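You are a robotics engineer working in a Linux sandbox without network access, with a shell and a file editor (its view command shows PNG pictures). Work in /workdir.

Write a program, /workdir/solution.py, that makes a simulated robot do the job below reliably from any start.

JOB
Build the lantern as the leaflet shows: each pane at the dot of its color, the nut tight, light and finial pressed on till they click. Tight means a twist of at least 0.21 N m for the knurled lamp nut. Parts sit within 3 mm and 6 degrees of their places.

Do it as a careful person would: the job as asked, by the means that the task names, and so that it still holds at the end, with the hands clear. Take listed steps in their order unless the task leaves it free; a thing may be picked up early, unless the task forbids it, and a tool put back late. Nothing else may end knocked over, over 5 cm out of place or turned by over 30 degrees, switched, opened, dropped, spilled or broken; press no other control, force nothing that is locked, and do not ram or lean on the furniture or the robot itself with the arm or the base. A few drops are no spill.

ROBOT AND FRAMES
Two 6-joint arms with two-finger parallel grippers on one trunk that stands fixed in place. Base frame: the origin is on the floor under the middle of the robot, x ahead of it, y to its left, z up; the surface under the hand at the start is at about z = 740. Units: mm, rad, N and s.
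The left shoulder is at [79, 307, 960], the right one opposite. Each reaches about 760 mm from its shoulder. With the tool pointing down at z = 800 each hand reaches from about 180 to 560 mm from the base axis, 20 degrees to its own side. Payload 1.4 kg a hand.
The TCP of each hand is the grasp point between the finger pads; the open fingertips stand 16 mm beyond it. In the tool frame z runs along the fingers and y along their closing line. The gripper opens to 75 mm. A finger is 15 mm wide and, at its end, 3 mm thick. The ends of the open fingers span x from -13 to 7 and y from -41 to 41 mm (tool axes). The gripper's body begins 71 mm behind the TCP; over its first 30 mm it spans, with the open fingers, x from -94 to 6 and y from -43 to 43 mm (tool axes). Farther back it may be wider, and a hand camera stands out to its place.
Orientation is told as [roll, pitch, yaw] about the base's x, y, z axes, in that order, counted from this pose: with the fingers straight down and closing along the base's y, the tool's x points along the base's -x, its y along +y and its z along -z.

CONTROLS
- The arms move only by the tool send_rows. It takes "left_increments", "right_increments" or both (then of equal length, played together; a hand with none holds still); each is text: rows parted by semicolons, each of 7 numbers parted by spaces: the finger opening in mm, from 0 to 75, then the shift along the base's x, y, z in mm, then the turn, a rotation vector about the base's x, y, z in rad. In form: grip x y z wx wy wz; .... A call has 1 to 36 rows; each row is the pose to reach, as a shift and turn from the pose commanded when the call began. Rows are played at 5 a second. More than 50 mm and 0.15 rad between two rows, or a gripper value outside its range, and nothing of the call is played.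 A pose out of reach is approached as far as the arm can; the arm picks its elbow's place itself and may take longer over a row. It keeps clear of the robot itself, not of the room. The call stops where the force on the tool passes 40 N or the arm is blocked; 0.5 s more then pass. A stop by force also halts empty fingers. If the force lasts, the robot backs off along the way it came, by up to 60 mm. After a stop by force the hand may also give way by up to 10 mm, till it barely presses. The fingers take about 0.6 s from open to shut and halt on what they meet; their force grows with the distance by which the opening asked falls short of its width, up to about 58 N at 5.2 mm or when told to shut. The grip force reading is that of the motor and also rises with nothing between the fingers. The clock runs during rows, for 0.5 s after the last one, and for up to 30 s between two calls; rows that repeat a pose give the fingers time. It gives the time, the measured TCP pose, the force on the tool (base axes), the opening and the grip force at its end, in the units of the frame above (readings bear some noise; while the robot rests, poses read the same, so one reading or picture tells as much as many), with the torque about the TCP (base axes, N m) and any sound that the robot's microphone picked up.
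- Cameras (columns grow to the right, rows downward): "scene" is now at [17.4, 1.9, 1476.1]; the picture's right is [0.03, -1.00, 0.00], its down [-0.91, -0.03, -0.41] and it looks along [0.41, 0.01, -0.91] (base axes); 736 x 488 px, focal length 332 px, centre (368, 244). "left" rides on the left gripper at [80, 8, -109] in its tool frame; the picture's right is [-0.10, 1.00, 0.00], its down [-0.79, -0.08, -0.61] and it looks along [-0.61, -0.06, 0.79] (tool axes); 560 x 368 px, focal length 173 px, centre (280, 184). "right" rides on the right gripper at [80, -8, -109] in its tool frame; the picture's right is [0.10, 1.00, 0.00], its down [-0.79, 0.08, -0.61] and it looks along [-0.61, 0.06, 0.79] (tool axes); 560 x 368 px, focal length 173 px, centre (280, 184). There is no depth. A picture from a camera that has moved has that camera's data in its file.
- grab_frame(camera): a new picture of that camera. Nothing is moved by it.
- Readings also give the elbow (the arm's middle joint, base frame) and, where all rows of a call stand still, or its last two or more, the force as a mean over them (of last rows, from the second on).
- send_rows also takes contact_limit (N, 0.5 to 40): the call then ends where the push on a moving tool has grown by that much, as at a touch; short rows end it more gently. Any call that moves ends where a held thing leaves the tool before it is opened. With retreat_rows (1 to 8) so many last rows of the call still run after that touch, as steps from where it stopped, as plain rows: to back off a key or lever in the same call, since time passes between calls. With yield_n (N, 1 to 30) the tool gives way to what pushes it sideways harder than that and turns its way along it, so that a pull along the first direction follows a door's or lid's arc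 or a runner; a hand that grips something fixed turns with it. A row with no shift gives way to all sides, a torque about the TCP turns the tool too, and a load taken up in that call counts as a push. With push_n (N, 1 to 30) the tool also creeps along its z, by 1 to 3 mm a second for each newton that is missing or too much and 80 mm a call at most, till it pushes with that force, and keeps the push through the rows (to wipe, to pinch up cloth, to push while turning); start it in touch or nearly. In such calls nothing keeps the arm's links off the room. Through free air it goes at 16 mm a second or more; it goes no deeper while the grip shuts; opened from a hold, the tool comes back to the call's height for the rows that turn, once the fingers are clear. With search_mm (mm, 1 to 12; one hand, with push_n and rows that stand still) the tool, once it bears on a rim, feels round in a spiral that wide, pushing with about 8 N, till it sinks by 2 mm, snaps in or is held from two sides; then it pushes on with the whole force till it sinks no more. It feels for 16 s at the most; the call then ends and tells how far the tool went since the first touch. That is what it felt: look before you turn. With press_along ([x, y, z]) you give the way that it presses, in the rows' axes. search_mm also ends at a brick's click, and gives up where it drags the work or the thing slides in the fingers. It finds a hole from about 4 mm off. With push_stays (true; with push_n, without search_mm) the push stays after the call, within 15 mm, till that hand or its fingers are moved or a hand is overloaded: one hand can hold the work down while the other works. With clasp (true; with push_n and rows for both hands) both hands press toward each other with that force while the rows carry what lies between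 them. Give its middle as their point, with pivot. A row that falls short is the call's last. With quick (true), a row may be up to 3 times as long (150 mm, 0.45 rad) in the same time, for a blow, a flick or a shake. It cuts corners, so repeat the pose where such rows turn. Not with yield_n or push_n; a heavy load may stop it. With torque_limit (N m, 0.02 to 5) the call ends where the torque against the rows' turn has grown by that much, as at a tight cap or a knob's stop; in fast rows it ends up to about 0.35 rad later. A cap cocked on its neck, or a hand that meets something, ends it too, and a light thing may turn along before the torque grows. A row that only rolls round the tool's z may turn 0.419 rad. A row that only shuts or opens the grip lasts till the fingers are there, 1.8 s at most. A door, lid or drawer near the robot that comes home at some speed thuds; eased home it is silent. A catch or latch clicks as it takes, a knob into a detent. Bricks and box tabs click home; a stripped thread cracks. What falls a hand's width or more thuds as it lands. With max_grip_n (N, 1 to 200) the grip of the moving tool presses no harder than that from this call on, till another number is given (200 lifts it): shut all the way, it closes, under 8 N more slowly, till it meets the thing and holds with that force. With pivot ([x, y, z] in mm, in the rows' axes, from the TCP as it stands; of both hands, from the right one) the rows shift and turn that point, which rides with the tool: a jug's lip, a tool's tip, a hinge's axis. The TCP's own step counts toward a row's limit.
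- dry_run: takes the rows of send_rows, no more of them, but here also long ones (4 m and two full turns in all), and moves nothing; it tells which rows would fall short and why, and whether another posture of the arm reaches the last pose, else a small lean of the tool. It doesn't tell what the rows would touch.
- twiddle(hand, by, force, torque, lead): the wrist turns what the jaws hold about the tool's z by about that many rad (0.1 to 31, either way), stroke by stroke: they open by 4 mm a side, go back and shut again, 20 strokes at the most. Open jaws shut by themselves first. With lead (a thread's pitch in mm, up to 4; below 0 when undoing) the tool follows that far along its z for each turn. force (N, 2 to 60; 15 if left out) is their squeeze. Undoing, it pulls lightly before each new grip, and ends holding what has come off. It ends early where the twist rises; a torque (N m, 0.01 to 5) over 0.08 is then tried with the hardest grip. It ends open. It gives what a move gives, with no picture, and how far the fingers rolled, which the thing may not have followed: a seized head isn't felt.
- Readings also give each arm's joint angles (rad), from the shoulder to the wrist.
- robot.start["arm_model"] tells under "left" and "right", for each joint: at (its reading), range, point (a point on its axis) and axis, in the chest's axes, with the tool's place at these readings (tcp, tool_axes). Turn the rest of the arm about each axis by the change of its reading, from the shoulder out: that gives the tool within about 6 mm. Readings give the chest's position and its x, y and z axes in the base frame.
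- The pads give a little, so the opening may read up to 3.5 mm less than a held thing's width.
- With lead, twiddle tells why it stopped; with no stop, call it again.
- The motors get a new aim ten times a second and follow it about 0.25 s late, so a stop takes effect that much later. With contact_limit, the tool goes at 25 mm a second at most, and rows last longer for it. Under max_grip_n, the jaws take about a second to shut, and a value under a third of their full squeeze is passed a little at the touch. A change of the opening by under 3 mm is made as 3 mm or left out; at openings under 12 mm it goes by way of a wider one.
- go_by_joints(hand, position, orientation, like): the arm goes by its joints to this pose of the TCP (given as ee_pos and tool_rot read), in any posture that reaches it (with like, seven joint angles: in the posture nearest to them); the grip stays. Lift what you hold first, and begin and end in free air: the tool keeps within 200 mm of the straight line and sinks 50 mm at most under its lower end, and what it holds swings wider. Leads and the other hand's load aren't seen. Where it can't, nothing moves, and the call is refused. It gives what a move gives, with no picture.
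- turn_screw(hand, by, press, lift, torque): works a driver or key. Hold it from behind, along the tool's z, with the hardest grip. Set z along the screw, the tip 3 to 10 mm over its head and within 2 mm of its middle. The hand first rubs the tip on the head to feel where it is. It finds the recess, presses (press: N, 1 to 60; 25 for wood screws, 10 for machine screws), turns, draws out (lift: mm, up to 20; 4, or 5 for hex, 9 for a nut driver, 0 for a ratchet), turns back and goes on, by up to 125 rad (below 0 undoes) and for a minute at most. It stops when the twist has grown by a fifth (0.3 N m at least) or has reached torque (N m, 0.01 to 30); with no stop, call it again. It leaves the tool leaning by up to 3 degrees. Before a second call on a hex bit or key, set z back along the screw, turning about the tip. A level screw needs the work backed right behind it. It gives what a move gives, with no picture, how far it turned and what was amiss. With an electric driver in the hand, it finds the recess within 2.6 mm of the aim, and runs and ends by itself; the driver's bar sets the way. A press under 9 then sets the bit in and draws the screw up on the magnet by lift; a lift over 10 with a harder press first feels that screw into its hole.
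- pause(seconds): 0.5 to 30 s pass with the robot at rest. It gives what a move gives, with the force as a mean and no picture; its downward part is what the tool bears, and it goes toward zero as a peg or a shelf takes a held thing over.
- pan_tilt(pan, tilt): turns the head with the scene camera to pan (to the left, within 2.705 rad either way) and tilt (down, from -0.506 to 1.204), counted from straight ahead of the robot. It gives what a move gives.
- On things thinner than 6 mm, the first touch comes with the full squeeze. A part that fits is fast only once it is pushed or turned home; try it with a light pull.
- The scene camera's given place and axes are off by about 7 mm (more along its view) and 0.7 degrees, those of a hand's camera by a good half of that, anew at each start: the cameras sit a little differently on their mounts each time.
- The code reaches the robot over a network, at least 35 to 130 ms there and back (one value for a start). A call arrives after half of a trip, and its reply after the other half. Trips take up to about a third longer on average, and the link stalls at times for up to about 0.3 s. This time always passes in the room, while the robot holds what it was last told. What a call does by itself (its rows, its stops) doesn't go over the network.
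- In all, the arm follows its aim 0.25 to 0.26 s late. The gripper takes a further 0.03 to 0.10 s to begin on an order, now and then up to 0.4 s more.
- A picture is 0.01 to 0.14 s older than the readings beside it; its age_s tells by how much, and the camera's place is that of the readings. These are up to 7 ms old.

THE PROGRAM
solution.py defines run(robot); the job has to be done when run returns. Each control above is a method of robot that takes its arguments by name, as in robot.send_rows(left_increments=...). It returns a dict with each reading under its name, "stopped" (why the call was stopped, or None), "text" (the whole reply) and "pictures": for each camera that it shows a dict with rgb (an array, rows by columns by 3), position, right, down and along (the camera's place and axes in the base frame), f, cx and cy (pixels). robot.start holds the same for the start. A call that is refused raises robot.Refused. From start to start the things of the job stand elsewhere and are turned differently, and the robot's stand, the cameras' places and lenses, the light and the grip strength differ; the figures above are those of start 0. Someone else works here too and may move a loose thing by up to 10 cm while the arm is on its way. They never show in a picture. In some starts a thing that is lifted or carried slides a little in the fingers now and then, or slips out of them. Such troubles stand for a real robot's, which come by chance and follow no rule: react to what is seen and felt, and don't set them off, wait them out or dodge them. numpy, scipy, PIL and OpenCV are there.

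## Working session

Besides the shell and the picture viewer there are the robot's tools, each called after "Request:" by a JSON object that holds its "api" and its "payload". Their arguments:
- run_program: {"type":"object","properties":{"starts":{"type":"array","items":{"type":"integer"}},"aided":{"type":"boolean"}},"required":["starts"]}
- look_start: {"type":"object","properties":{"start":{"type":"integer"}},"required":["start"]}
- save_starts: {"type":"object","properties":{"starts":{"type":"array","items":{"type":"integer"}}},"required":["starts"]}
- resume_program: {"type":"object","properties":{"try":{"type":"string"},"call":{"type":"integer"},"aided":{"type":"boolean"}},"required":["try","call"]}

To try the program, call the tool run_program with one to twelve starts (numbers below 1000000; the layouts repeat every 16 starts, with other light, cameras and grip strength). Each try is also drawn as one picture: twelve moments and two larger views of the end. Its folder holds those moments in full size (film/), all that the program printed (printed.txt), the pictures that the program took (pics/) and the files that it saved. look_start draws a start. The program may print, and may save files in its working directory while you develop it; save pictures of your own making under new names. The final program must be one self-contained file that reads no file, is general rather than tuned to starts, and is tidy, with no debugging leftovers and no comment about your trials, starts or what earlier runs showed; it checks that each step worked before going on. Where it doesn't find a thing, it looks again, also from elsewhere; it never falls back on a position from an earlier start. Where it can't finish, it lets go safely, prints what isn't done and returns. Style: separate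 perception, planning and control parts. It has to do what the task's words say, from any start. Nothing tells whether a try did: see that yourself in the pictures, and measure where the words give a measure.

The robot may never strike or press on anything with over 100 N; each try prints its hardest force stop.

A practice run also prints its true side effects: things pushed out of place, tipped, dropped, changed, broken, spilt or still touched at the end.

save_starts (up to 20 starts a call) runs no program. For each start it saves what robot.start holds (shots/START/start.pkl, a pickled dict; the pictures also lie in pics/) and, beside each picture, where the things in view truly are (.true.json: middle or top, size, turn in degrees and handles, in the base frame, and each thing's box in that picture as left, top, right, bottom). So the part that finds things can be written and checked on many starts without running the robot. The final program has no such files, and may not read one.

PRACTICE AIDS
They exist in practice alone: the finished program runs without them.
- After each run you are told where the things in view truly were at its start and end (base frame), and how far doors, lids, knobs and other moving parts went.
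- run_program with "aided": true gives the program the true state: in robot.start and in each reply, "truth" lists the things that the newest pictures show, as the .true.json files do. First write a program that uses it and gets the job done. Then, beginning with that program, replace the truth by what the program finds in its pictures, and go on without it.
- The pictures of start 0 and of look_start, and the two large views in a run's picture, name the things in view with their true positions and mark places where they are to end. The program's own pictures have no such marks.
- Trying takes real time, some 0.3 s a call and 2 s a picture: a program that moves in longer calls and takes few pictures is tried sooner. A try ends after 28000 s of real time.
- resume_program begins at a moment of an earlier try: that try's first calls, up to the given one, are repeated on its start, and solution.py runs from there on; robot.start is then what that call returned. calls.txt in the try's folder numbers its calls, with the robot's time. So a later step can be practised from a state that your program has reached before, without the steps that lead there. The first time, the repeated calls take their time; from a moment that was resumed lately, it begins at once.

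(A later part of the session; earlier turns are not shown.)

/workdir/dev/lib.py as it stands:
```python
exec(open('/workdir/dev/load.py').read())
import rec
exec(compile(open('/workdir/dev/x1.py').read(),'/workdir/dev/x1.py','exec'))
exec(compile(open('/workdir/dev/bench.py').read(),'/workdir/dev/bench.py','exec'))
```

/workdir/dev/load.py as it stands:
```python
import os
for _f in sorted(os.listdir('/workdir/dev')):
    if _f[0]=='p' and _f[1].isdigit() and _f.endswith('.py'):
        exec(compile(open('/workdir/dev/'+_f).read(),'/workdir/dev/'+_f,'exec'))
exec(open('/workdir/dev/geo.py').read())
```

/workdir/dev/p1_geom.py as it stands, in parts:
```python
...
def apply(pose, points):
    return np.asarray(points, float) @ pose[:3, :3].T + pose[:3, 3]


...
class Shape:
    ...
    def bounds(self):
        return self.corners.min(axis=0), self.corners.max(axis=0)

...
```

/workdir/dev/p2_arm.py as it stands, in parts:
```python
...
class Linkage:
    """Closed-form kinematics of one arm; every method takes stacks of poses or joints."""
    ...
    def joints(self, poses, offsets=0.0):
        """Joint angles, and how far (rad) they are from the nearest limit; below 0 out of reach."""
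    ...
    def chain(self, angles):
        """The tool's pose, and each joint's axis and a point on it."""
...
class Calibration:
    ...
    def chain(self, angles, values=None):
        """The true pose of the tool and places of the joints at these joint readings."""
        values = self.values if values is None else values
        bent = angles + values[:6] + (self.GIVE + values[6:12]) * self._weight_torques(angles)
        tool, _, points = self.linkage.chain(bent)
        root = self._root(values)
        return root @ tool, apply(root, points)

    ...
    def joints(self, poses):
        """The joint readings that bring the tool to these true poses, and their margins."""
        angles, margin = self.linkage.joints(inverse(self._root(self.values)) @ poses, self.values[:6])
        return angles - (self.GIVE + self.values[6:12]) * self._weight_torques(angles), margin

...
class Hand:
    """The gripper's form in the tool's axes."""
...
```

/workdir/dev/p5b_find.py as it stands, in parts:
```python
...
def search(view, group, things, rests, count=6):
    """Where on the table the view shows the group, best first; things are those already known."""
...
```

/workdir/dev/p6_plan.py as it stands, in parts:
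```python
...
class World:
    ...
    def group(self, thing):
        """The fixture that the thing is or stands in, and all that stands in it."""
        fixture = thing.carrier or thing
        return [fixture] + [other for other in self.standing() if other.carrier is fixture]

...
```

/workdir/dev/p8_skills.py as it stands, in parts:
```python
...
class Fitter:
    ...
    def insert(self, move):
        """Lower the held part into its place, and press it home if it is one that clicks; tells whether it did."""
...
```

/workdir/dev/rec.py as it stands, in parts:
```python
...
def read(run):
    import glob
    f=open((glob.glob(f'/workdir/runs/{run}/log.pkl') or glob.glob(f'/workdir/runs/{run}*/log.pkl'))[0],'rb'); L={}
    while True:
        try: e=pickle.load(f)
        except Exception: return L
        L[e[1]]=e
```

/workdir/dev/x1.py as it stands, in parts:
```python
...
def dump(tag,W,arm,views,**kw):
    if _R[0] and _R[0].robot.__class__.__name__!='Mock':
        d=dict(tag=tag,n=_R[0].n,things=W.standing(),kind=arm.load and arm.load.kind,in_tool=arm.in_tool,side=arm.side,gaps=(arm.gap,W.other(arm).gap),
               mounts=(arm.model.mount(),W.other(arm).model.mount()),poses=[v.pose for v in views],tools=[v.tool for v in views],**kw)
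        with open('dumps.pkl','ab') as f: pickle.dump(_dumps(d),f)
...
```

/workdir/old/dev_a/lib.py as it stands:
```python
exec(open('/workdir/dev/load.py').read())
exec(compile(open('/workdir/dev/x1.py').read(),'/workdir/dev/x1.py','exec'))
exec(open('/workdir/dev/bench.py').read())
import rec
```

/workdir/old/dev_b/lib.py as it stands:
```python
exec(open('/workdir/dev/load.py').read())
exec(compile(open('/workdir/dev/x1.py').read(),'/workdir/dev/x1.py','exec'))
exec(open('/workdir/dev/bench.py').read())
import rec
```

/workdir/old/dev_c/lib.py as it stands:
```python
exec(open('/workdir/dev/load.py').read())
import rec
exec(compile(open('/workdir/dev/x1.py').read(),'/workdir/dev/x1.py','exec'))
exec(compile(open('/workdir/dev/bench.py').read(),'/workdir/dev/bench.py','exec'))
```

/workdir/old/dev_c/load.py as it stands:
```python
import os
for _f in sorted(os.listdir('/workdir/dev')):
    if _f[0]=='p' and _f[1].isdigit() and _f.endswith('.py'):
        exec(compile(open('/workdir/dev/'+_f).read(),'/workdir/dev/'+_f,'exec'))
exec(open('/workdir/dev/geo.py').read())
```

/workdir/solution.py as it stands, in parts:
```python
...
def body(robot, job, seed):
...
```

Request:
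{"api": "run_program", "payload": {"starts": [1,3,4,5,6,7,8,9,12,13,14,15]}}

```text
start 1: the program ran to its end; ended at 88 s after 88 calls; force stops 0; side effects: none; picture: runs/029_start1/film.png
truly, at the start (base frame, mm): diffuser tube middle [473.0, -449.0, 770.0], turned -84.0 degrees; lantern post middle [475.0, 232.0, 807.0], turned -87.0 degrees; lantern post middle [478.0, 184.0, 807.0], turned -87.0 degrees; lantern post middle [481.0, 136.0, 807.0], turned -87.0 degrees; lantern post middle [523.0, 235.0, 807.0], turned -87.0 degrees; lantern post middle [526.0, 187.0, 807.0], turned -87.0 degrees; lantern post middle [529.0, 139.0, 807.0], turned -87.0 degrees; red resin pane middle [483.0, -275.0, 793.0], turned 0.0 degrees; orange resin pane middle [482.0, -173.0, 793.0], turned 0.0 degrees; yellow resin pane middle [483.0, -343.0, 793.0], turned 0.0 degrees; green resin pane middle [483.0, -241.0, 793.0], turned 0.0 degrees; blue resin pane middle [483.0, -309.0, 793.0], turned 0.0 degrees; purple resin pane middle [482.0, -207.0, 793.0], turned 0.0 degrees; lantern roof middle [329.0, 199.0, 751.0], turned -18.0 degrees; roof cap middle [586.0, -361.0, 745.0], turned 127.0 degrees; resin bead middle [277.0, -59.0, 749.0], turned 76.0 degrees
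truly, at the end (base frame, mm): diffuser tube middle [473.0, -449.0, 770.0], turned -84.0 degrees; lantern post middle [475.0, 232.0, 807.0], turned -87.0 degrees; lantern post middle [478.0, 184.0, 807.0], turned -87.0 degrees; lantern post middle [481.0, 136.0, 807.0], turned -87.0 degrees; lantern post middle [523.0, 235.0, 807.0], turned -87.0 degrees; lantern post middle [526.0, 187.0, 807.0], turned -87.0 degrees; lantern post middle [529.0, 139.0, 807.0], turned -87.0 degrees; red resin pane middle [483.0, -275.0, 793.0], turned 0.0 degrees; orange resin pane middle [482.0, -173.0, 793.0], turned 0.0 degrees; yellow resin pane middle [483.0, -343.0, 793.0], turned 0.0 degrees; green resin pane middle [483.0, -241.0, 793.0], turned 0.0 degrees; blue resin pane middle [483.0, -309.0, 793.0], turned 0.0 degrees; purple resin pane middle [482.0, -207.0, 793.0], turned 0.0 degrees; lantern roof middle [329.0, 199.0, 751.0], turned -18.0 degrees; roof cap middle [586.0, -361.0, 745.0], turned 127.0 degrees; resin bead middle [277.0, -59.0, 749.0], turned 76.0 degrees
not done: light, tube, bead, finial, tightening the nut

start 3: the program ran to its end; ended at 78 s after 84 calls; force stops 0; side effects: none; picture: runs/029_start3/film.png
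truly, at the start (base frame, mm): diffuser tube middle [256.0, 72.0, 770.0], turned 62.0 degrees; lantern post middle [456.0, 362.0, 807.0], turned -78.0 degrees; lantern post middle [466.0, 316.0, 807.0], turned -78.0 degrees; lantern post middle [476.0, 269.0, 807.0], turned -78.0 degrees; lantern post middle [503.0, 373.0, 807.0], turned -78.0 degrees; lantern post middle [513.0, 326.0, 807.0], turned -78.0 degrees; lantern post middle [523.0, 279.0, 807.0], turned -78.0 degrees; red resin pane middle [533.0, -238.0, 793.0], turned 20.0 degrees; orange resin pane middle [498.0, -142.0, 793.0], turned 20.0 degrees; yellow resin pane middle [555.0, -303.0, 793.0], turned 20.0 degrees; green resin pane middle [521.0, -206.0, 793.0], turned 20.0 degrees; blue resin pane middle [544.0, -270.0, 793.0], turned 20.0 degrees; purple resin pane middle [510.0, -174.0, 793.0], turned 20.0 degrees; lantern roof middle [307.0, 418.0, 751.0], turned 118.0 degrees; roof cap middle [329.0, -203.0, 745.0], turned 118.0 degrees; resin bead middle [264.0, 162.0, 749.0], turned -143.0 degrees
truly, at the end (base frame, mm): diffuser tube middle [256.0, 72.0, 770.0], turned 62.0 degrees; lantern post middle [456.0, 362.0, 807.0], turned -78.0 degrees; lantern post middle [466.0, 316.0, 807.0], turned -78.0 degrees; lantern post middle [476.0, 269.0, 807.0], turned -78.0 degrees; lantern post middle [503.0, 373.0, 807.0], turned -78.0 degrees; lantern post middle [513.0, 326.0, 807.0], turned -78.0 degrees; lantern post middle [523.0, 279.0, 807.0], turned -78.0 degrees; red resin pane middle [533.0, -238.0, 793.0], turned 20.0 degrees; orange resin pane middle [498.0, -142.0, 793.0], turned 20.0 degrees; yellow resin pane middle [555.0, -303.0, 793.0], turned 20.0 degrees; green resin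 pane middle [521.0, -206.0, 793.0], turned 20.0 degrees; blue resin pane middle [544.0, -270.0, 793.0], turned 20.0 degrees; purple resin pane middle [510.0, -174.0, 793.0], turned 20.0 degrees; lantern roof middle [307.0, 418.0, 751.0], turned 118.0 degrees; roof cap middle [329.0, -203.0, 745.0], turned 118.0 degrees; resin bead middle [264.0, 162.0, 749.0], turned -143.0 degrees
not done: light, tube, bead, finial, tightening the nut

start 4: the program ran to its end; ended at 78 s after 84 calls; force stops 0; side effects: none; picture: runs/029_start4/film.png
truly, at the start (base frame, mm): diffuser tube middle [591.0, 133.0, 770.0], turned -160.0 degrees; lantern post middle [543.0, 358.0, 807.0], turned -125.0 degrees; lantern post middle [515.0, 319.0, 807.0], turned -125.0 degrees; lantern post middle [488.0, 280.0, 807.0], turned -125.0 degrees; lantern post middle [582.0, 331.0, 807.0], turned -125.0 degrees; lantern post middle [555.0, 292.0, 807.0], turned -125.0 degrees; lantern post middle [527.0, 252.0, 807.0], turned -125.0 degrees; red resin pane middle [502.0, -149.0, 793.0], turned 1.0 degrees; orange resin pane middle [500.0, -48.0, 793.0], turned 1.0 degrees; yellow resin pane middle [504.0, -217.0, 793.0], turned 1.0 degrees; green resin pane middle [501.0, -115.0, 793.0], turned 1.0 degrees; blue resin pane middle [503.0, -183.0, 793.0], turned 1.0 degrees; purple resin pane middle [500.0, -82.0, 793.0], turned 1.0 degrees; lantern roof middle [350.0, 362.0, 751.0], turned -175.0 degrees; roof cap middle [369.0, -280.0, 745.0], turned 77.0 degrees; resin bead middle [233.0, -187.0, 749.0], turned -109.0 degrees
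truly, at the end (base frame, mm): diffuser tube middle [591.0, 133.0, 770.0], turned -160.0 degrees; lantern post middle [543.0, 358.0, 807.0], turned -125.0 degrees; lantern post middle [515.0, 319.0, 807.0], turned -125.0 degrees; lantern post middle [488.0, 280.0, 807.0], turned -125.0 degrees; lantern post middle [582.0, 331.0, 807.0], turned -125.0 degrees; lantern post middle [555.0, 292.0, 807.0], turned -125.0 degrees; lantern post middle [527.0, 252.0, 807.0], turned -125.0 degrees; red resin pane middle [502.0, -149.0, 793.0], turned 1.0 degrees; orange resin pane middle [500.0, -48.0, 793.0], turned 1.0 degrees; yellow resin pane middle [504.0, -217.0, 793.0], turned 1.0 degrees; green resin pane middle [501.0, -115.0, 793.0], turned 1.0 degrees; blue resin pane middle [503.0, -183.0, 793.0], turned 1.0 degrees; purple resin pane middle [500.0, -82.0, 793.0], turned 1.0 degrees; lantern roof middle [350.0, 362.0, 751.0], turned -175.0 degrees; roof cap middle [369.0, -280.0, 745.0], turned 77.0 degrees; resin bead middle [233.0, -187.0, 749.0], turned -109.0 degrees
not done: light, tube, bead, finial, tightening the nut

start 5: the program ran to its end; ended at 79 s after 84 calls; force stops 0; side effects: none; picture: runs/029_start5/film.png
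truly, at the start (base frame, mm): diffuser tube middle [574.0, -101.0, 770.0], turned -59.0 degrees; lantern post middle [541.0, 192.0, 807.0], turned -88.0 degrees; lantern post middle [543.0, 144.0, 807.0], turned -88.0 degrees; lantern post middle [545.0, 96.0, 807.0], turned -88.0 degrees; lantern post middle [588.0, 194.0, 807.0], turned -88.0 degrees; lantern post middle [590.0, 146.0, 807.0], turned -88.0 degrees; lantern post middle [592.0, 98.0, 807.0], turned -88.0 degrees; red resin pane middle [520.0, -265.0, 793.0], turned 4.0 degrees; orange resin pane middle [514.0, -163.0, 793.0], turned 4.0 degrees; yellow resin pane middle [525.0, -333.0, 793.0], turned 4.0 degrees; green resin pane middle [518.0, -231.0, 793.0], turned 4.0 degrees; blue resin pane middle [523.0, -299.0, 793.0], turned 4.0 degrees; purple resin pane middle [516.0, -197.0, 793.0], turned 4.0 degrees; lantern roof middle [342.0, 292.0, 751.0], turned 21.0 degrees; roof cap middle [282.0, -360.0, 745.0], turned -90.0 degrees; resin bead middle [291.0, -141.0, 749.0], turned -10.0 degrees
truly, at the end (base frame, mm): diffuser tube middle [574.0, -101.0, 770.0], turned -59.0 degrees; lantern post middle [541.0, 192.0, 807.0], turned -88.0 degrees; lantern post middle [543.0, 144.0, 807.0], turned -88.0 degrees; lantern post middle [545.0, 96.0, 807.0], turned -88.0 degrees; lantern post middle [588.0, 194.0, 807.0], turned -88.0 degrees; lantern post middle [590.0, 146.0, 807.0], turned -88.0 degrees; lantern post middle [592.0, 98.0, 807.0], turned -88.0 degrees; red resin pane middle [520.0, -265.0, 793.0], turned 4.0 degrees; orange resin pane middle [514.0, -163.0, 793.0], turned 4.0 degrees; yellow resin pane middle [525.0, -333.0, 793.0], turned 4.0 degrees; green resin pane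 middle [518.0, -231.0, 793.0], turned 4.0 degrees; blue resin pane middle [523.0, -299.0, 793.0], turned 4.0 degrees; purple resin pane middle [516.0, -197.0, 793.0], turned 4.0 degrees; lantern roof middle [342.0, 292.0, 751.0], turned 21.0 degrees; roof cap middle [282.0, -360.0, 745.0], turned -90.0 degrees; resin bead middle [291.0, -141.0, 749.0], turned -10.0 degrees
not done: light, tube, bead, finial, tightening the nut

start 6: the program ran to its end; ended at 76 s after 84 calls; force stops 0; side effects: none; picture: runs/029_start6/film.png
truly, at the start (base frame, mm): diffuser tube middle [270.0, -396.0, 770.0], turned -165.0 degrees; lantern post middle [473.0, 252.0, 807.0], turned -54.0 degrees; lantern post middle [501.0, 213.0, 807.0], turned -54.0 degrees; lantern post middle [529.0, 174.0, 807.0], turned -54.0 degrees; lantern post middle [512.0, 280.0, 807.0], turned -54.0 degrees; lantern post middle [540.0, 241.0, 807.0], turned -54.0 degrees; lantern post middle [568.0, 202.0, 807.0], turned -54.0 degrees; red resin pane middle [519.0, -269.0, 793.0], turned -3.0 degrees; orange resin pane middle [525.0, -167.0, 793.0], turned -3.0 degrees; yellow resin pane middle [515.0, -337.0, 793.0], turned -3.0 degrees; green resin pane middle [521.0, -235.0, 793.0], turned -3.0 degrees; blue resin pane middle [517.0, -303.0, 793.0], turned -3.0 degrees; purple resin pane middle [523.0, -201.0, 793.0], turned -3.0 degrees; lantern roof middle [308.0, 264.0, 751.0], turned -111.0 degrees; roof cap middle [250.0, -14.0, 745.0], turned -58.0 degrees; resin bead middle [283.0, -77.0, 749.0], turned -164.0 degrees
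truly, at the end (base frame, mm): diffuser tube middle [270.0, -396.0, 770.0], turned -165.0 degrees; lantern post middle [473.0, 252.0, 807.0], turned -54.0 degrees; lantern post middle [501.0, 213.0, 807.0], turned -54.0 degrees; lantern post middle [529.0, 174.0, 807.0], turned -54.0 degrees; lantern post middle [512.0, 280.0, 807.0], turned -54.0 degrees; lantern post middle [540.0, 241.0, 807.0], turned -54.0 degrees; lantern post middle [568.0, 202.0, 807.0], turned -54.0 degrees; red resin pane middle [519.0, -269.0, 793.0], turned -3.0 degrees; orange resin pane middle [525.0, -167.0, 793.0], turned -3.0 degrees; yellow resin pane middle [515.0, -337.0, 793.0], turned -3.0 degrees; green resin pane middle [521.0, -235.0, 793.0], turned -3.0 degrees; blue resin pane middle [517.0, -303.0, 793.0], turned -3.0 degrees; purple resin pane middle [523.0, -201.0, 793.0], turned -3.0 degrees; lantern roof middle [308.0, 264.0, 751.0], turned -111.0 degrees; roof cap middle [250.0, -14.0, 745.0], turned -58.0 degrees; resin bead middle [283.0, -77.0, 749.0], turned -164.0 degrees
not done: light, tube, bead, finial, tightening the nut

start 7: the program ran to its end; ended at 81 s after 84 calls; force stops 0; side effects: none; picture: runs/029_start7/film.png
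truly, at the start (base frame, mm): diffuser tube middle [276.0, -320.0, 770.0], turned -83.0 degrees; lantern post middle [510.0, 283.0, 807.0], turned -83.0 degrees; lantern post middle [516.0, 236.0, 807.0], turned -83.0 degrees; lantern post middle [522.0, 188.0, 807.0], turned -83.0 degrees; lantern post middle [558.0, 289.0, 807.0], turned -83.0 degrees; lantern post middle [564.0, 242.0, 807.0], turned -83.0 degrees; lantern post middle [569.0, 194.0, 807.0], turned -83.0 degrees; red resin pane middle [468.0, -262.0, 793.0], turned 3.0 degrees; orange resin pane middle [462.0, -160.0, 793.0], turned 3.0 degrees; yellow resin pane middle [472.0, -330.0, 793.0], turned 3.0 degrees; green resin pane middle [466.0, -228.0, 793.0], turned 3.0 degrees; blue resin pane middle [470.0, -296.0, 793.0], turned 3.0 degrees; purple resin pane middle [464.0, -194.0, 793.0], turned 3.0 degrees; lantern roof middle [351.0, 284.0, 751.0], turned -29.0 degrees; roof cap middle [576.0, -291.0, 745.0], turned -161.0 degrees; resin bead middle [226.0, -19.0, 749.0], turned -107.0 degrees
truly, at the end (base frame, mm): diffuser tube middle [276.0, -320.0, 770.0], turned -83.0 degrees; lantern post middle [510.0, 283.0, 807.0], turned -83.0 degrees; lantern post middle [516.0, 236.0, 807.0], turned -83.0 degrees; lantern post middle [522.0, 188.0, 807.0], turned -83.0 degrees; lantern post middle [558.0, 289.0, 807.0], turned -83.0 degrees; lantern post middle [564.0, 242.0, 807.0], turned -83.0 degrees; lantern post middle [569.0, 194.0, 807.0], turned -83.0 degrees; red resin pane middle [468.0, -262.0, 793.0], turned 3.0 degrees; orange resin pane middle [462.0, -160.0, 793.0], turned 3.0 degrees; yellow resin pane middle [472.0, -330.0, 793.0], turned 3.0 degrees; green resin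 pane middle [466.0, -228.0, 793.0], turned 3.0 degrees; blue resin pane middle [470.0, -296.0, 793.0], turned 3.0 degrees; purple resin pane middle [464.0, -194.0, 793.0], turned 3.0 degrees; lantern roof middle [351.0, 284.0, 751.0], turned -29.0 degrees; roof cap middle [576.0, -291.0, 745.0], turned -161.0 degrees; resin bead middle [226.0, -19.0, 749.0], turned -107.0 degrees
not done: light, tube, bead, finial, tightening the nut

start 8: the program ran to its end; ended at 82 s after 84 calls; force stops 0; side effects: none; picture: runs/029_start8/film.png
truly, at the start (base frame, mm): diffuser tube middle [262.0, -131.0, 770.0], turned -43.0 degrees; lantern post middle [524.0, 339.0, 807.0], turned -103.0 degrees; lantern post middle [513.0, 292.0, 807.0], turned -103.0 degrees; lantern post middle [502.0, 245.0, 807.0], turned -103.0 degrees; lantern post middle [571.0, 328.0, 807.0], turned -103.0 degrees; lantern post middle [560.0, 281.0, 807.0], turned -103.0 degrees; lantern post middle [549.0, 234.0, 807.0], turned -103.0 degrees; red resin pane middle [441.0, -237.0, 793.0], turned 2.0 degrees; orange resin pane middle [438.0, -135.0, 793.0], turned 2.0 degrees; yellow resin pane middle [443.0, -305.0, 793.0], turned 2.0 degrees; green resin pane middle [440.0, -203.0, 793.0], turned 2.0 degrees; blue resin pane middle [442.0, -271.0, 793.0], turned 2.0 degrees; purple resin pane middle [439.0, -169.0, 793.0], turned 2.0 degrees; lantern roof middle [331.0, 303.0, 751.0], turned -128.0 degrees; roof cap middle [627.0, -200.0, 745.0], turned -39.0 degrees; resin bead middle [292.0, 124.0, 749.0], turned 146.0 degrees
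truly, at the end (base frame, mm): diffuser tube middle [262.0, -131.0, 770.0], turned -43.0 degrees; lantern post middle [524.0, 339.0, 807.0], turned -103.0 degrees; lantern post middle [513.0, 292.0, 807.0], turned -103.0 degrees; lantern post middle [502.0, 245.0, 807.0], turned -103.0 degrees; lantern post middle [571.0, 328.0, 807.0], turned -103.0 degrees; lantern post middle [560.0, 281.0, 807.0], turned -103.0 degrees; lantern post middle [549.0, 234.0, 807.0], turned -103.0 degrees; red resin pane middle [441.0, -237.0, 793.0], turned 2.0 degrees; orange resin pane middle [438.0, -135.0, 793.0], turned 2.0 degrees; yellow resin pane middle [443.0, -305.0, 793.0], turned 2.0 degrees; green resin pane middle [440.0, -203.0, 793.0], turned 2.0 degrees; blue resin pane middle [442.0, -271.0, 793.0], turned 2.0 degrees; purple resin pane middle [439.0, -169.0, 793.0], turned 2.0 degrees; lantern roof middle [331.0, 303.0, 751.0], turned -128.0 degrees; roof cap middle [627.0, -200.0, 745.0], turned -39.0 degrees; resin bead middle [292.0, 124.0, 749.0], turned 146.0 degrees
not done: light, tube, bead, finial, tightening the nut

start 9: the program ran to its end; ended at 74 s after 84 calls; force stops 0; side effects: none; picture: runs/029_start9/film.png
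truly, at the start (base frame, mm): diffuser tube middle [600.0, -141.0, 770.0], turned -160.0 degrees; lantern post middle [480.0, 268.0, 807.0], turned -105.0 degrees; lantern post middle [468.0, 222.0, 807.0], turned -105.0 degrees; lantern post middle [455.0, 175.0, 807.0], turned -105.0 degrees; lantern post middle [526.0, 256.0, 807.0], turned -105.0 degrees; lantern post middle [514.0, 210.0, 807.0], turned -105.0 degrees; lantern post middle [502.0, 163.0, 807.0], turned -105.0 degrees; red resin pane middle [495.0, -302.0, 793.0], turned 0.0 degrees; orange resin pane middle [495.0, -200.0, 793.0], turned 0.0 degrees; yellow resin pane middle [495.0, -370.0, 793.0], turned 0.0 degrees; green resin pane middle [495.0, -268.0, 793.0], turned 0.0 degrees; blue resin pane middle [495.0, -336.0, 793.0], turned 0.0 degrees; purple resin pane middle [495.0, -234.0, 793.0], turned 0.0 degrees; lantern roof middle [317.0, 225.0, 751.0], turned -81.0 degrees; roof cap middle [402.0, -215.0, 745.0], turned 62.0 degrees; resin bead middle [341.0, -221.0, 749.0], turned 55.0 degrees
truly, at the end (base frame, mm): diffuser tube middle [600.0, -141.0, 770.0], turned -160.0 degrees; lantern post middle [480.0, 268.0, 807.0], turned -105.0 degrees; lantern post middle [468.0, 222.0, 807.0], turned -105.0 degrees; lantern post middle [455.0, 175.0, 807.0], turned -105.0 degrees; lantern post middle [526.0, 256.0, 807.0], turned -105.0 degrees; lantern post middle [514.0, 210.0, 807.0], turned -105.0 degrees; lantern post middle [502.0, 163.0, 807.0], turned -105.0 degrees; red resin pane middle [495.0, -302.0, 793.0], turned 0.0 degrees; orange resin pane middle [495.0, -200.0, 793.0], turned 0.0 degrees; yellow resin pane middle [495.0, -370.0, 793.0], turned 0.0 degrees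; green resin pane middle [495.0, -268.0, 793.0], turned 0.0 degrees; blue resin pane middle [495.0, -336.0, 793.0], turned 0.0 degrees; purple resin pane middle [495.0, -234.0, 793.0], turned 0.0 degrees; lantern roof middle [317.0, 225.0, 751.0], turned -81.0 degrees; roof cap middle [402.0, -215.0, 745.0], turned 62.0 degrees; resin bead middle [341.0, -221.0, 749.0], turned 55.0 degrees
not done: light, tube, bead, finial, tightening the nut

start 12: the program ran to its end; ended at 84 s after 84 calls; force stops 0; side effects: none; picture: runs/029_start12/film.png
truly, at the start (base frame, mm): diffuser tube middle [387.0, -487.0, 770.0], turned -168.0 degrees; lantern post middle [541.0, 204.0, 807.0], turned -116.0 degrees; lantern post middle [519.0, 160.0, 807.0], turned -116.0 degrees; lantern post middle [498.0, 117.0, 807.0], turned -116.0 degrees; lantern post middle [584.0, 182.0, 807.0], turned -116.0 degrees; lantern post middle [562.0, 139.0, 807.0], turned -116.0 degrees; lantern post middle [541.0, 96.0, 807.0], turned -116.0 degrees; red resin pane middle [477.0, -393.0, 793.0], turned -11.0 degrees; orange resin pane middle [495.0, -292.0, 793.0], turned -11.0 degrees; yellow resin pane middle [464.0, -459.0, 793.0], turned -11.0 degrees; green resin pane middle [483.0, -359.0, 793.0], turned -11.0 degrees; blue resin pane middle [470.0, -426.0, 793.0], turned -11.0 degrees; purple resin pane middle [489.0, -326.0, 793.0], turned -11.0 degrees; lantern roof middle [341.0, 223.0, 751.0], turned -34.0 degrees; roof cap middle [344.0, -400.0, 745.0], turned 139.0 degrees; resin bead middle [655.0, -337.0, 749.0], turned 133.0 degrees
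truly, at the end (base frame, mm): diffuser tube middle [387.0, -487.0, 770.0], turned -168.0 degrees; lantern post middle [541.0, 204.0, 807.0], turned -116.0 degrees; lantern post middle [519.0, 160.0, 807.0], turned -116.0 degrees; lantern post middle [498.0, 117.0, 807.0], turned -116.0 degrees; lantern post middle [584.0, 182.0, 807.0], turned -116.0 degrees; lantern post middle [562.0, 139.0, 807.0], turned -116.0 degrees; lantern post middle [541.0, 96.0, 807.0], turned -116.0 degrees; red resin pane middle [477.0, -393.0, 793.0], turned -11.0 degrees; orange resin pane middle [495.0, -292.0, 793.0], turned -11.0 degrees; yellow resin pane middle [464.0, -459.0, 793.0], turned -11.0 degrees; green resin pane middle [483.0, -359.0, 793.0], turned -11.0 degrees; blue resin pane middle [470.0, -426.0, 793.0], turned -11.0 degrees; purple resin pane middle [489.0, -326.0, 793.0], turned -11.0 degrees; lantern roof middle [341.0, 223.0, 751.0], turned -34.0 degrees; roof cap middle [344.0, -400.0, 745.0], turned 139.0 degrees; resin bead middle [655.0, -337.0, 749.0], turned 133.0 degrees
not done: light, tube, bead, finial, tightening the nut

start 13: the program ran to its end; ended at 85 s after 82 calls; force stops 0; side effects: none; picture: runs/029_start13/film.png
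truly, at the start (base frame, mm): diffuser tube middle [556.0, -291.0, 770.0], turned -149.0 degrees; lantern post middle [457.0, 369.0, 807.0], turned -118.0 degrees; lantern post middle [434.0, 326.0, 807.0], turned -118.0 degrees; lantern post middle [412.0, 284.0, 807.0], turned -118.0 degrees; lantern post middle [499.0, 346.0, 807.0], turned -118.0 degrees; lantern post middle [477.0, 304.0, 807.0], turned -118.0 degrees; lantern post middle [454.0, 261.0, 807.0], turned -118.0 degrees; red resin pane middle [459.0, -138.0, 793.0], turned -13.0 degrees; orange resin pane middle [483.0, -39.0, 793.0], turned -13.0 degrees; yellow resin pane middle [443.0, -204.0, 793.0], turned -13.0 degrees; green resin pane middle [467.0, -105.0, 793.0], turned -13.0 degrees; blue resin pane middle [451.0, -171.0, 793.0], turned -13.0 degrees; purple resin pane middle [475.0, -72.0, 793.0], turned -13.0 degrees; lantern roof middle [259.0, 399.0, 751.0], turned -1.0 degrees; roof cap middle [319.0, -49.0, 745.0], turned -177.0 degrees; resin bead middle [288.0, -154.0, 749.0], turned -56.0 degrees
truly, at the end (base frame, mm): diffuser tube middle [556.0, -291.0, 770.0], turned -149.0 degrees; lantern post middle [457.0, 369.0, 807.0], turned -118.0 degrees; lantern post middle [434.0, 326.0, 807.0], turned -118.0 degrees; lantern post middle [412.0, 284.0, 807.0], turned -118.0 degrees; lantern post middle [499.0, 346.0, 807.0], turned -118.0 degrees; lantern post middle [477.0, 304.0, 807.0], turned -118.0 degrees; lantern post middle [454.0, 261.0, 807.0], turned -118.0 degrees; red resin pane middle [459.0, -138.0, 793.0], turned -13.0 degrees; orange resin pane middle [483.0, -39.0, 793.0], turned -13.0 degrees; yellow resin pane middle [443.0, -204.0, 793.0], turned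 -13.0 degrees; green resin pane middle [467.0, -105.0, 793.0], turned -13.0 degrees; blue resin pane middle [451.0, -171.0, 793.0], turned -13.0 degrees; purple resin pane middle [475.0, -72.0, 793.0], turned -13.0 degrees; lantern roof middle [259.0, 399.0, 751.0], turned -1.0 degrees; roof cap middle [319.0, -49.0, 745.0], turned -177.0 degrees; resin bead middle [288.0, -154.0, 749.0], turned -56.0 degrees
not done: light, tube, bead, finial, tightening the nut

start 14: the program ran to its end; ended at 77 s after 84 calls; force stops 0; side effects: none; picture: runs/029_start14/film.png
truly, at the start (base frame, mm): diffuser tube middle [232.0, -269.0, 770.0], turned 32.0 degrees; lantern post middle [496.0, 345.0, 807.0], turned -97.0 degrees; lantern post middle [490.0, 297.0, 807.0], turned -97.0 degrees; lantern post middle [484.0, 249.0, 807.0], turned -97.0 degrees; lantern post middle [544.0, 339.0, 807.0], turned -97.0 degrees; lantern post middle [538.0, 291.0, 807.0], turned -97.0 degrees; lantern post middle [532.0, 243.0, 807.0], turned -97.0 degrees; red resin pane middle [538.0, -188.0, 793.0], turned -10.0 degrees; orange resin pane middle [556.0, -87.0, 793.0], turned -10.0 degrees; yellow resin pane middle [526.0, -255.0, 793.0], turned -10.0 degrees; green resin pane middle [544.0, -154.0, 793.0], turned -10.0 degrees; blue resin pane middle [532.0, -221.0, 793.0], turned -10.0 degrees; purple resin pane middle [550.0, -121.0, 793.0], turned -10.0 degrees; lantern roof middle [335.0, 391.0, 751.0], turned -15.0 degrees; roof cap middle [317.0, -363.0, 745.0], turned -87.0 degrees; resin bead middle [242.0, 204.0, 749.0], turned -29.0 degrees
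truly, at the end (base frame, mm): diffuser tube middle [232.0, -269.0, 770.0], turned 32.0 degrees; lantern post middle [496.0, 345.0, 807.0], turned -97.0 degrees; lantern post middle [490.0, 297.0, 807.0], turned -97.0 degrees; lantern post middle [484.0, 249.0, 807.0], turned -97.0 degrees; lantern post middle [544.0, 339.0, 807.0], turned -97.0 degrees; lantern post middle [538.0, 291.0, 807.0], turned -97.0 degrees; lantern post middle [532.0, 243.0, 807.0], turned -97.0 degrees; red resin pane middle [538.0, -188.0, 793.0], turned -10.0 degrees; orange resin pane middle [556.0, -87.0, 793.0], turned -10.0 degrees; yellow resin pane middle [526.0, -255.0, 793.0], turned -10.0 degrees; green resin pane middle [544.0, -154.0, 793.0], turned -10.0 degrees; blue resin pane middle [532.0, -221.0, 793.0], turned -10.0 degrees; purple resin pane middle [550.0, -121.0, 793.0], turned -10.0 degrees; lantern roof middle [335.0, 391.0, 751.0], turned -15.0 degrees; roof cap middle [317.0, -363.0, 745.0], turned -87.0 degrees; resin bead middle [242.0, 204.0, 749.0], turned -29.0 degrees
not done: light, tube, bead, finial, tightening the nut

start 15: the program ran to its end; ended at 83 s after 84 calls; force stops 0; side effects: none; picture: runs/029_start15/film.png
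truly, at the start (base frame, mm): diffuser tube middle [608.0, -266.0, 770.0], turned 54.0 degrees; lantern post middle [472.0, 250.0, 807.0], turned -91.0 degrees; lantern post middle [471.0, 202.0, 807.0], turned -91.0 degrees; lantern post middle [470.0, 154.0, 807.0], turned -91.0 degrees; lantern post middle [520.0, 249.0, 807.0], turned -91.0 degrees; lantern post middle [519.0, 201.0, 807.0], turned -91.0 degrees; lantern post middle [518.0, 153.0, 807.0], turned -91.0 degrees; red resin pane middle [495.0, -302.0, 793.0], turned 0.0 degrees; orange resin pane middle [495.0, -200.0, 793.0], turned 0.0 degrees; yellow resin pane middle [495.0, -370.0, 793.0], turned 0.0 degrees; green resin pane middle [495.0, -268.0, 793.0], turned 0.0 degrees; blue resin pane middle [495.0, -336.0, 793.0], turned 0.0 degrees; purple resin pane middle [495.0, -234.0, 793.0], turned 0.0 degrees; lantern roof middle [315.0, 186.0, 751.0], turned -134.0 degrees; roof cap middle [262.0, -329.0, 745.0], turned -134.0 degrees; resin bead middle [234.0, -67.0, 749.0], turned 173.0 degrees
truly, at the end (base frame, mm): diffuser tube middle [608.0, -266.0, 770.0], turned 54.0 degrees; lantern post middle [472.0, 250.0, 807.0], turned -91.0 degrees; lantern post middle [471.0, 202.0, 807.0], turned -91.0 degrees; lantern post middle [470.0, 154.0, 807.0], turned -91.0 degrees; lantern post middle [520.0, 249.0, 807.0], turned -91.0 degrees; lantern post middle [519.0, 201.0, 807.0], turned -91.0 degrees; lantern post middle [518.0, 153.0, 807.0], turned -91.0 degrees; red resin pane middle [495.0, -302.0, 793.0], turned 0.0 degrees; orange resin pane middle [495.0, -200.0, 793.0], turned 0.0 degrees; yellow resin pane middle [495.0, -370.0, 793.0], turned 0.0 degrees; green resin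 pane middle [495.0, -268.0, 793.0], turned 0.0 degrees; blue resin pane middle [495.0, -336.0, 793.0], turned 0.0 degrees; purple resin pane middle [495.0, -234.0, 793.0], turned 0.0 degrees; lantern roof middle [315.0, 186.0, 751.0], turned -134.0 degrees; roof cap middle [262.0, -329.0, 745.0], turned -134.0 degrees; resin bead middle [234.0, -67.0, 749.0], turned 173.0 degrees
not done: light, tube, bead, finial, tightening the nut
```

```bash
cd /workdir; tail -12 runs/029_start4/trace.txt | cut -c1-200; python - <<'E'
import pickle
o=pickle.load(open('runs/029_start4/body.pkl','rb'))
for e in o[:5]: print(e[0],e[1],len(e[2]),e[3][:500].replace('\n',' // '))
E
cat dev/mrun.py
```

```text
  File "/workdir/dev/p9_job.py", line 95, in fill
    checkpoint(self)
    ~~~~~~~~~~^^^^^^
  File "/workdir/dev/x1.py", line 34, in checkpoint
    with open('cks.pkl','ab') as f: pickle.dump((_R[0].n,_dumps(job),rd,why),f)
                                                         ~~~~~~^^^^^
  File "/workdir/dev/x1.py", line 24, in _dumps
    def _dumps(o): b=io.BytesIO(); _P(b).dump(o); return b.getvalue()
                                   ~~~~~~~~~~^^^
_pickle.PicklingError: Can't pickle <class '<run_path>.F2'>: import of module '<run_path>' failed

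[43]   go [('right', 1, 18)]
-1 30 34 right hand would fall short: row 24, 25, 26, 27, 28, 29, 30, 31, 32, 33, 34 (row 24: the arm would meet the robot's body; short by 10.0 mm and 0.0 rad; no clear posture reaches the last pose from here)
1 60 30 left hand would fall short: row 1, 2, 3, 4, 5, 6, 7, 8, 9, 10, 11, 12, 13, 14, 15, 16, 17, 18, 19, 20, 21, 22, 23, 24, 25, 26, 27, 28, 29, 30 (row 1: the arm would meet the robot's body; short by 34.0 mm and 0.122 rad; no clear posture reaches the last pose from here)
-1 60 34 right hand would fall short: row 18, 19, 20, 21, 22, 23, 24, 25, 26, 27, 28, 29, 30, 31, 32, 33, 34 (row 18: the arm would meet the robot's body; short by 8.0 mm and 0.0 rad; no clear posture reaches the last pose from here)
-1 75 34 right hand would fall short: row 17, 18, 19, 20, 21, 22, 23, 24, 25, 26, 27, 28, 29, 30, 31, 32, 33, 34 (row 17: the arm would meet the robot's body; short by 9.0 mm and 0.0 rad; no clear posture reaches the last pose from here)
-1 75 18 right hand would fall short: row 5, 6, 7, 8, 9, 10, 11, 12, 13, 14, 15, 16, 17, 18 (row 5: the arm would meet the robot's body; short by 8.0 mm and 0.0 rad; no clear posture reaches the last pose from here; it does with the tool turned by [0.314, 0.419, 0.0] rad about the base axes)
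import sys,os; sys.path.insert(0,'/workdir/dev')
os.environ['OMP_NUM_THREADS']=os.environ['OPENBLAS_NUM_THREADS']='1'
from lib import *
exec(compile(open('/workdir/dev/mock.py').read(),'/workdir/dev/mock.py','exec'))
import lib,contextlib
lib.note=note
EV={}
exec(open('/workdir/dev/events.py').read())
mode=sys.argv[1]; Job.PATIENCE=int(os.environ.get("PAT",Job.PATIENCE))
for lay in sys.argv[2:]:
    lay,seed=(list(map(int,lay.split(':')))+[0])[:2]
    d=f'/workdir/mruns/{mode}{lay:02d}_{seed}'; os.makedirs(d,exist_ok=True); os.chdir(d); t0=time.time()
    for f in glob.glob('*.png')+glob.glob('*.pkl'): os.remove(f)
    m=Mock(lay,seed,EV[mode](lay,seed),d if os.environ.get('PICS') else None); r=begin(m); r.f=open(os.devnull,'wb')
    with open('printed.txt','w') as f, contextlib.redirect_stdout(f):
        try: run(r)
        except Exception: traceback.print_exc()
    print(lay,m.verdict(),'wall %.0f'%(time.time()-t0),[l.strip() for l in open('printed.txt') if not l.startswith('done')],flush=True)
```

```bash
cd /workdir; cat > tmp/body2.py <<'E'
import sys,re; sys.path.insert(0,'dev')
from lib import *
R=[]
for f in sorted(glob.glob('runs/029_*/body.pkl')):
    ch=rec.read(f.split('/')[1])[0][3]['chest position']
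    for side,gap,P,t in pickle.load(open(f,'rb')):
        m=re.search(r'row (\d+): ([^;]*);',t)
        k=int(m.group(1))-1 if m else len(P); why=m.group(2) if m else 'ok'
        R.append((side,gap,P,k,why,ch))
print(collections.Counter(r[4] for r in R), set(tuple(r[5]) for r in R))
pickle.dump(R,open('tmp/body.pkl','wb'))
import matplotlib; matplotlib.use('Agg'); import matplotlib.pyplot as plt
E
python tmp/body2.py 2>&1 | tail -3; cat > tmp/body3.py <<'E'
import sys,re; sys.path.insert(0,'dev')
from lib import *
R=pickle.load(open('tmp/body.pkl','rb'))
def balls(side,gap,P,ch):
    lk=Linkage(side,ch); q=lk.joints(P)[0]; T,ax,J=lk.chain(q); B=Hand.balls(gap)
    links=[J[2]+s*(J[3]-J[2]) for s in (0,.25,.5,.75,1)]+[J[4]]
    return np.vstack([apply(P,B[:,:3]),links]),np.r_[B[:,3],[50]*5,45],np.vstack([B[:,:3],[[0,0,-900-i] for i in range(6)]])
st=SHAPES['stand']; out=[]
im=np.full((700,1500,3),255,np.uint8)
for side,gap,P,k,why,ch in R:
    if 'body' not in why or k==0: continue
    c,r,loc=balls(side,gap,P[k],ch); d=np.linalg.norm(np.maximum(np.maximum(st.bounds[0]-c,c-st.bounds[1]),0),axis=1)-r; j=d.argmin()
    out.append((d[j],*c[j],*loc[j],side))
out=np.array(out); print(len(out),np.percentile(out[:,0],[0,5,25,50,75,90,95,100]).round())
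for o in out[np.argsort(-out[:,0])][:40:2]: print(o.round().astype(int).tolist())
for nm,m in (('fingers',(out[:,6]>-55)),('body',(out[:,6]<=-55)&(out[:,6]>-110)&(out[:,4]<20)),('cam',(out[:,4]>=20)),('motor',(out[:,6]<=-110)&(out[:,6]>-800)&(out[:,4]<20)),('links',out[:,6]<-800)):
    if m.any(): print(nm,m.sum(),np.percentile(out[m,0],[0,10,50,90,100]).round())
E
python tmp/body3.py
```

```text
    import matplotlib; matplotlib.use('Agg'); import matplotlib.pyplot as plt
    ^^^^^^^^^^^^^^^^^
ModuleNotFoundError: No module named 'matplotlib'
368 [-36. -14.  -7.   2.   9.  18.  24.  82.]
[82, 236, 248, 929, 3, -19, -9, 1]
[60, 18, 39, 969, 84, -9, -116, 1]
[54, 204, 279, 928, 3, -19, -9, 1]
[39, 138, -307, 948, 84, -9, -116, -1]
[37, 141, -311, 946, 84, -9, -116, -1]
[33, 119, 356, 930, 5, 31, 14, 1]
[28, 199, -413, 871, -56, -30, -85, -1]
[27, 185, -427, 866, -50, -50, -60, -1]
[25, 136, 292, 934, 84, -9, -116, 1]
[25, 192, -412, 845, -28, -43, -60, -1]
[24, 143, 409, 919, 5, 31, 14, 1]
[22, 195, 6, 862, -80, 30, -85, -1]
[21, 194, -394, 879, -80, -30, -85, -1]
[21, 190, -148, 835, -50, 50, -60, -1]
[20, 193, -5, 847, -80, -30, -85, 1]
[19, 140, 292, 928, 84, -9, -116, 1]
[19, 181, 30, 884, -88, -36, -77, 1]
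[19, 203, 16, 945, 0, 0, -904, 1]
[18, 191, 348, 865, -8, 30, -85, 1]
[18, 191, 110, 878, -80, -30, -85, 1]
fingers 87 [-12. -11.  -1.  19.  82.]
body 139 [-13.  -7.   7.  19.  28.]
cam 130 [-14. -14.  -4.  11.  73.]
links 12 [-36. -31.   2.  15.  19.]
```

```bash
cd /workdir; cat > tmp/body4.py <<'E'
exec(open('tmp/body3.py').read().split('st=SHAPES')[0])
ys=np.arange(0,560,20); zs=np.arange(740,1200,20); X=np.full((len(zs),len(ys)),400.)
for side,gap,P,k,why,ch in R:
    for i in range(max(0,k-12),k,1):
        c,r,loc=balls(side,gap,P[i],ch); m=(loc[:,2]>-800)&(loc[:,0]<20); c,r=c[m],r[m]
        iy=np.rint(np.abs(c[:,1])/20).astype(int); iz=np.rint((c[:,2]-740)/20).astype(int); ok=(iy<len(ys))&(iz>=0)&(iz<len(zs))
        np.minimum.at(X,(iz[ok],iy[ok]),(c[:,0]-r)[ok])
print('     ',' '.join('%3d'%y for y in ys))
for z,row in list(zip(zs,X))[::-1]: print('%5d'%z,' '.join('%3d'%v if v<300 else '  .' for v in row))
E
python tmp/body4.py
```

```text
        0  20  40  60  80 100 120 140 160 180 200 220 240 260 280 300 320 340 360 380 400 420 440 460 480 500 520 540
 1180  57  46  45  60  61  47  61  65  68  72  56  71  47  62  51  97  58 103  92  81  78 108   .   .   .   .   .   .
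 1160  53  36  36  18  30  63  53  66  37  76  57  47  76  93 106  52  54  87  77  67  86  79  55  71   .   .   .   .
 1140  48  33  42  43  54  45  55  63  54  77  68  48 144 116  86  84  55  72  71   3  21  59  46  77   .   .   .   .
 1120  57  47  64  49  57  87  49  76  75  37  95  60  85 145 120  75 109 103  97  74  62  50  38  67   .   .   .   .
 1100  50  59  21  73  32  68  59  60  64  68  72  96  44 112 106 103  64 114 108  22  53  29  57  77   .   .   .   .
 1080  45  53  44  70  62  53  44  45  70  54  63  71  80 120  92  94  97  98 104  86  73  59  47  81   .   .   .   .
 1060  84  76  53  70  28   7  60  49  75  67  76  85  95 113 111 114 117 109 115 119  96  98  63  81   .   .   .   .
 1040 110  74  39  16  55  62  66  71  62  64  89 104 101 123 149 136 138 118 106 126 117 100  92  64  55  57 109   .
 1020  83  52  43  34  52  25  72  42  83  46  74 108 115 123 134 136 113  96 101  99  71  82  73  92  62  89   .   .
 1000  66  51  48  55  60  69  55  69  64  58  84  98 117 119 114 120 113  92 104 106  84  85  74  70 121   .   .   .
  980  47  44  45  18  53  56  70  72  56  47  67  87 130 127 122 139 123  97 108  62 105 101  80  80 124   .   .   .
  960  56  57  41  45  59  60  63  47  69  58  70  85 111 140 129 140 125 123  92  88  85  81  93  87 125   .   .   .
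  940  59  60  67  68  66  59  85  75  50  66  81  87 107 106 139 139 135 115 105 101  97  94  94  96 176   .   .   .
  920  95  65  72  76  69  70  71  90  58  68  89  98 133 115 143 142 140 138 116 124 141 135 101 104 186   .   .   .
  900 121  76  78 100  80  76  91  98 100  77  95 118 125 149 148 144 145 143 129 146 137 138 117 138 152 167   .   .
  880 146  80  81 103  83  78 100 101 101  90  97 133 139 152 155 150 150 149 139 150 149 135 127 121 139 170 208   .
  860 161 164 163 146 158 158 119 157 159 158 159 163 154 158 159 160 160 160 148 159 158 162 157 113 140 211   .   .
  840 169 165 165 164 166 167 168 164 163 166 165 168 174 168 164 167 164 166 166 164 167 167 168 121 141 247   .   .
  820 172 167 161 163 166 170 175 167 165 166 164 166 168 172 168 171 170 168 166 167 175 176 126 132 181 252   .   .
  800 169 171 165 167 169 169 173 173 173 165 166 170 168 178 172 174 174 174 170 173 180 184 132 136 186   .   .   .
  780 180 173 178 178 179 173 197 179 175 166 167 175 176 185 179 191 184 180 180 179 193 191 162 200 212   .   .   .
  760 184 180 189 195 184 174 203 191 185 186 180 176 180 187 190 198 187 187 185 185 198 196 204 202   .   .   .   .
  740 269 238 235 203 225 269 238 208 196 248 220 188   . 199 195 201 201 194 189 188   .   .   .   .   .   .   .   .
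```

```bash
cd /workdir; cat > tmp/body5.py <<'E'
import sys,re; sys.path.insert(0,'dev')
from lib import *
from scipy.optimize import minimize
R=[r for r in pickle.load(open('tmp/body.pkl','rb')) if ('body' in r[4] or r[4]=='ok') and r[3]>0]
def hand(p,gap):
    pts=[]
    for w in(-1,1):
        pts+=[(0,w*(gap/2+2),14,p[0]),(p[1],w*(gap/2+p[2]),-58,p[3]),(p[4],w*(gap/2+p[2]),-58,p[3])]
        pts+=[(x,w*p[7],z,p[8]) for x in(p[5],p[6]) for z in(p[9],p[10])]
        pts+=[(p[11],w*p[12],p[13],p[14])]
    pts+=[(p[15],0,p[16],p[17]),(-44,0,-166,p[18]),(p[26],0,p[27],p[28])]
    return np.array(pts,float)
p0=np.array([5,-60,15,10,0,-90,3,40,8,-75,-98,84,9,-116,14,45,-122,14,40, 152,868,440,75,1060,40,45, -44,-125,35],float)
D=[]
for side,gap,P,k,why,ch in R:
    lk=Linkage(side,ch)
    for i,lab in((k-1,1),(k,-1)):
        if i<len(P):
            J=lk.chain(lk.joints(P[i])[0])[2]; D.append((gap,P[i],lab,np.array([J[2]+s*(J[3]-J[2]) for s in(.5,.75,1)]+[J[4]])))
G=np.array([d[0] for d in D]); PP=np.array([d[1] for d in D]); lab=np.array([d[2] for d in D]); LK=np.array([d[3] for d in D])
def f(p,det=False):
    out=np.zeros(len(D)); who=np.zeros((len(D),2),int)
    for g in(30,60,75):
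        m=G==g; H=hand(p,g); c=np.concatenate([H[:,:3]@PP[m,:3,:3].transpose(0,2,1)+PP[m,None,:3,3],LK[m]],1); r=np.r_[H[:,3],[p[24]]*3,p[25]]
        b=np.stack([c[...,0]-p[19],np.abs(c[...,1])-p[21],c[...,2]-p[20]],-1); d1=np.linalg.norm(np.maximum(b,0),axis=-1)+np.minimum(b.max(-1),0)
        b=np.stack([np.hypot(c[...,0]-60,np.abs(c[...,1])-300)-p[22],c[...,2]-p[23]],-1); d2=np.linalg.norm(np.maximum(b,0),axis=-1)+np.minimum(b.max(-1),0)
        d2[:,-4:]+=60
        d=np.minimum(d1,d2)-r; out[m]=d.min(1); who[m,0]=d.argmin(1); who[m,1]=(d2<d1)[np.arange(m.sum()),d.argmin(1)]
    return (out,who) if det else out
def loss(p):
    e=np.maximum(0,-lab*f(p)); return np.log1p(e**2/9).sum()+(((p-p0)/25)**2).sum()
res=minimize(loss,p0,method='Powell',options=dict(maxiter=8)); p=res.x; print(loss(p0),res.fun); print(p.round())
o,who=f(p,True); print('blocked',np.percentile(o[lab<0],[1,5,25,50,75,95,98,100]).round(),'free',np.percentile(o[lab>0],[0,2,5,25,50]).round())
print(collections.Counter(map(tuple,who[lab<0].tolist())))
print(hand(p,60).round())
for i in np.flatnonzero((lab<0)&(o>10)): print(round(o[i]),PP[i,:3,3].round(),who[i],LK[i,-1].round())
E
python tmp/body5.py
```

```text
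968.2680756953179 379.3173862323294
[  24.  -79.   24.   17.    3.  -90.   -1.   40.    5.  -75.  -99.   92.   -2. -130.   14.   40. -100.    6.   40.  153.  866.  422.   44. 1049.   40.   41.  -44. -125.   35.]
blocked [-20. -12.  -6.  -2.   4.  14.  16.  88.] free [-24. -12.  -8.  -1.   4.]
Counter({(10, 0): 62, (2, 0): 56, (0, 0): 55, (7, 0): 40, (8, 0): 39, (1, 0): 34, (15, 0): 27, (9, 0): 22, (15, 1): 12, (7, 1): 11, (2, 1): 3, (16, 0): 3, (10, 1): 2, (22, 0): 1, (6, 0): 1})
[[   0.  -32.   14.   24.]
 [ -79.  -54.  -58.   17.]
 [   3.  -54.  -58.   17.]
 [ -90.  -40.  -75.    5.]
 [ -90.  -40.  -99.    5.]
 [  -1.  -40.  -75.    5.]
 [  -1.  -40.  -99.    5.]
 [  92.    2. -130.   14.]
 [   0.   32.   14.   24.]
 [ -79.   54.  -58.   17.]
 [   3.   54.  -58.   17.]
 [ -90.   40.  -75.    5.]
 [ -90.   40.  -99.    5.]
 [  -1.   40.  -75.    5.]
 [  -1.   40.  -99.    5.]
 [  92.   -2. -130.   14.]
 [  40.    0. -100.    6.]
 [ -44.    0. -166.   40.]
 [ -44.    0. -125.   35.]]
11 [230. 219. 764.] [2 0] [207. 294. 917.]
17 [206. 440. 843.] [2 0] [ 187.  467. 1012.]
12 [ 248. -429.  843.] [15  0] [ 208. -344.  987.]
88 [158.  53. 995.] [7 0] [  27.   48. 1106.]
15 [230. 262. 791.] [2 0] [218. 316. 954.]
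13 [ 206. -367.  845.] [0 0] [ 206. -365. 1017.]
14 [266.  72. 759.] [1 0] [238.  44. 926.]
13 [224. 163. 806.] [10  0] [224. 161. 978.]
11 [248. 172. 766.] [7 0] [230. 141. 934.]
12 [ 194. -210.  849.] [0 0] [ 177. -198. 1020.]
11 [224. 141. 801.] [10  0] [214.  29. 932.]
63 [134.  50. 969.] [7 0] [  15.  103. 1081.]
12 [ 212. -103.  837.] [2 0] [230.   6. 969.]
15 [206. 116. 838.] [1 0] [ 167.  126. 1005.]
18 [ 218. -279.  843.] [15  1] [ 218. -279. 1015.]
13 [206. 327. 859.] [8 0] [ 194.  362. 1028.]
12 [206. -20. 852.] [8 0] [ 205.  -18. 1025.]
10 [200.  94. 850.] [10  0] [ 143.   54. 1007.]
17 [ 218. -449.  774.] [1 0] [ 249. -357.  916.]
15 [ 260. -385.  915.] [15  1] [ 197. -340. 1069.]
16 [218.  26. 839.] [9 0] [ 199.   62. 1007.]
13 [ 248. -137.  759.] [9 0] [ 249. -139.  931.]
13 [230. -66. 771.] [2 0] [212.  19. 919.]
14 [ 230. -350.  773.] [1 0] [ 231. -338.  945.]
14 [236.  63. 757.] [1 0] [230.  29. 926.]
15 [ 128. -396.  940.] [10  1] [ 140. -391. 1111.]
20 [212. 278. 844.] [8 0] [ 198.  310. 1013.]
10 [200. -86. 847.] [0 0] [ 202.  -90. 1019.]
15 [224. -91. 777.] [2 0] [223.  35. 894.]
14 [224. 297. 766.] [10  0] [231. 313. 937.]
16 [206. 215. 840.] [8 0] [ 217.  232. 1011.]
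15 [ 218. -179.  807.] [2 0] [233. -43. 912.]
16 [ 242. -406.  785.] [1 0] [ 224. -444.  952.]
11 [206. 141. 844.] [0 0] [ 219.  188. 1009.]
12 [224. 358. 781.] [10  0] [223. 354. 953.]
12 [248. 161. 785.] [1 0] [237. 138. 955.]
11 [230. 242. 768.] [2 0] [206. 337. 910.]
11 [206. 189. 845.] [2 0] [ 211.  257. 1003.]
15 [212. 129. 802.] [2 0] [234. 219. 947.]
14 [ 218. -316.  810.] [15  1] [ 246. -330.  979.]
13 [194.  30. 852.] [8 0] [ 167.   12. 1021.]
11 [ 224. -153.  763.] [9 0] [ 231. -207.  926.]
12 [206. 214. 846.] [0 0] [ 206.  214. 1018.]
10 [224. 117. 833.] [9 0] [ 196.  145. 1001.]
13 [206. -86. 836.] [10  0] [ 210.  -70. 1008.]
13 [206. 368. 839.] [2 0] [ 204.  371. 1011.]
17 [ 254. -159.  756.] [9 0] [ 239. -125.  924.]
```

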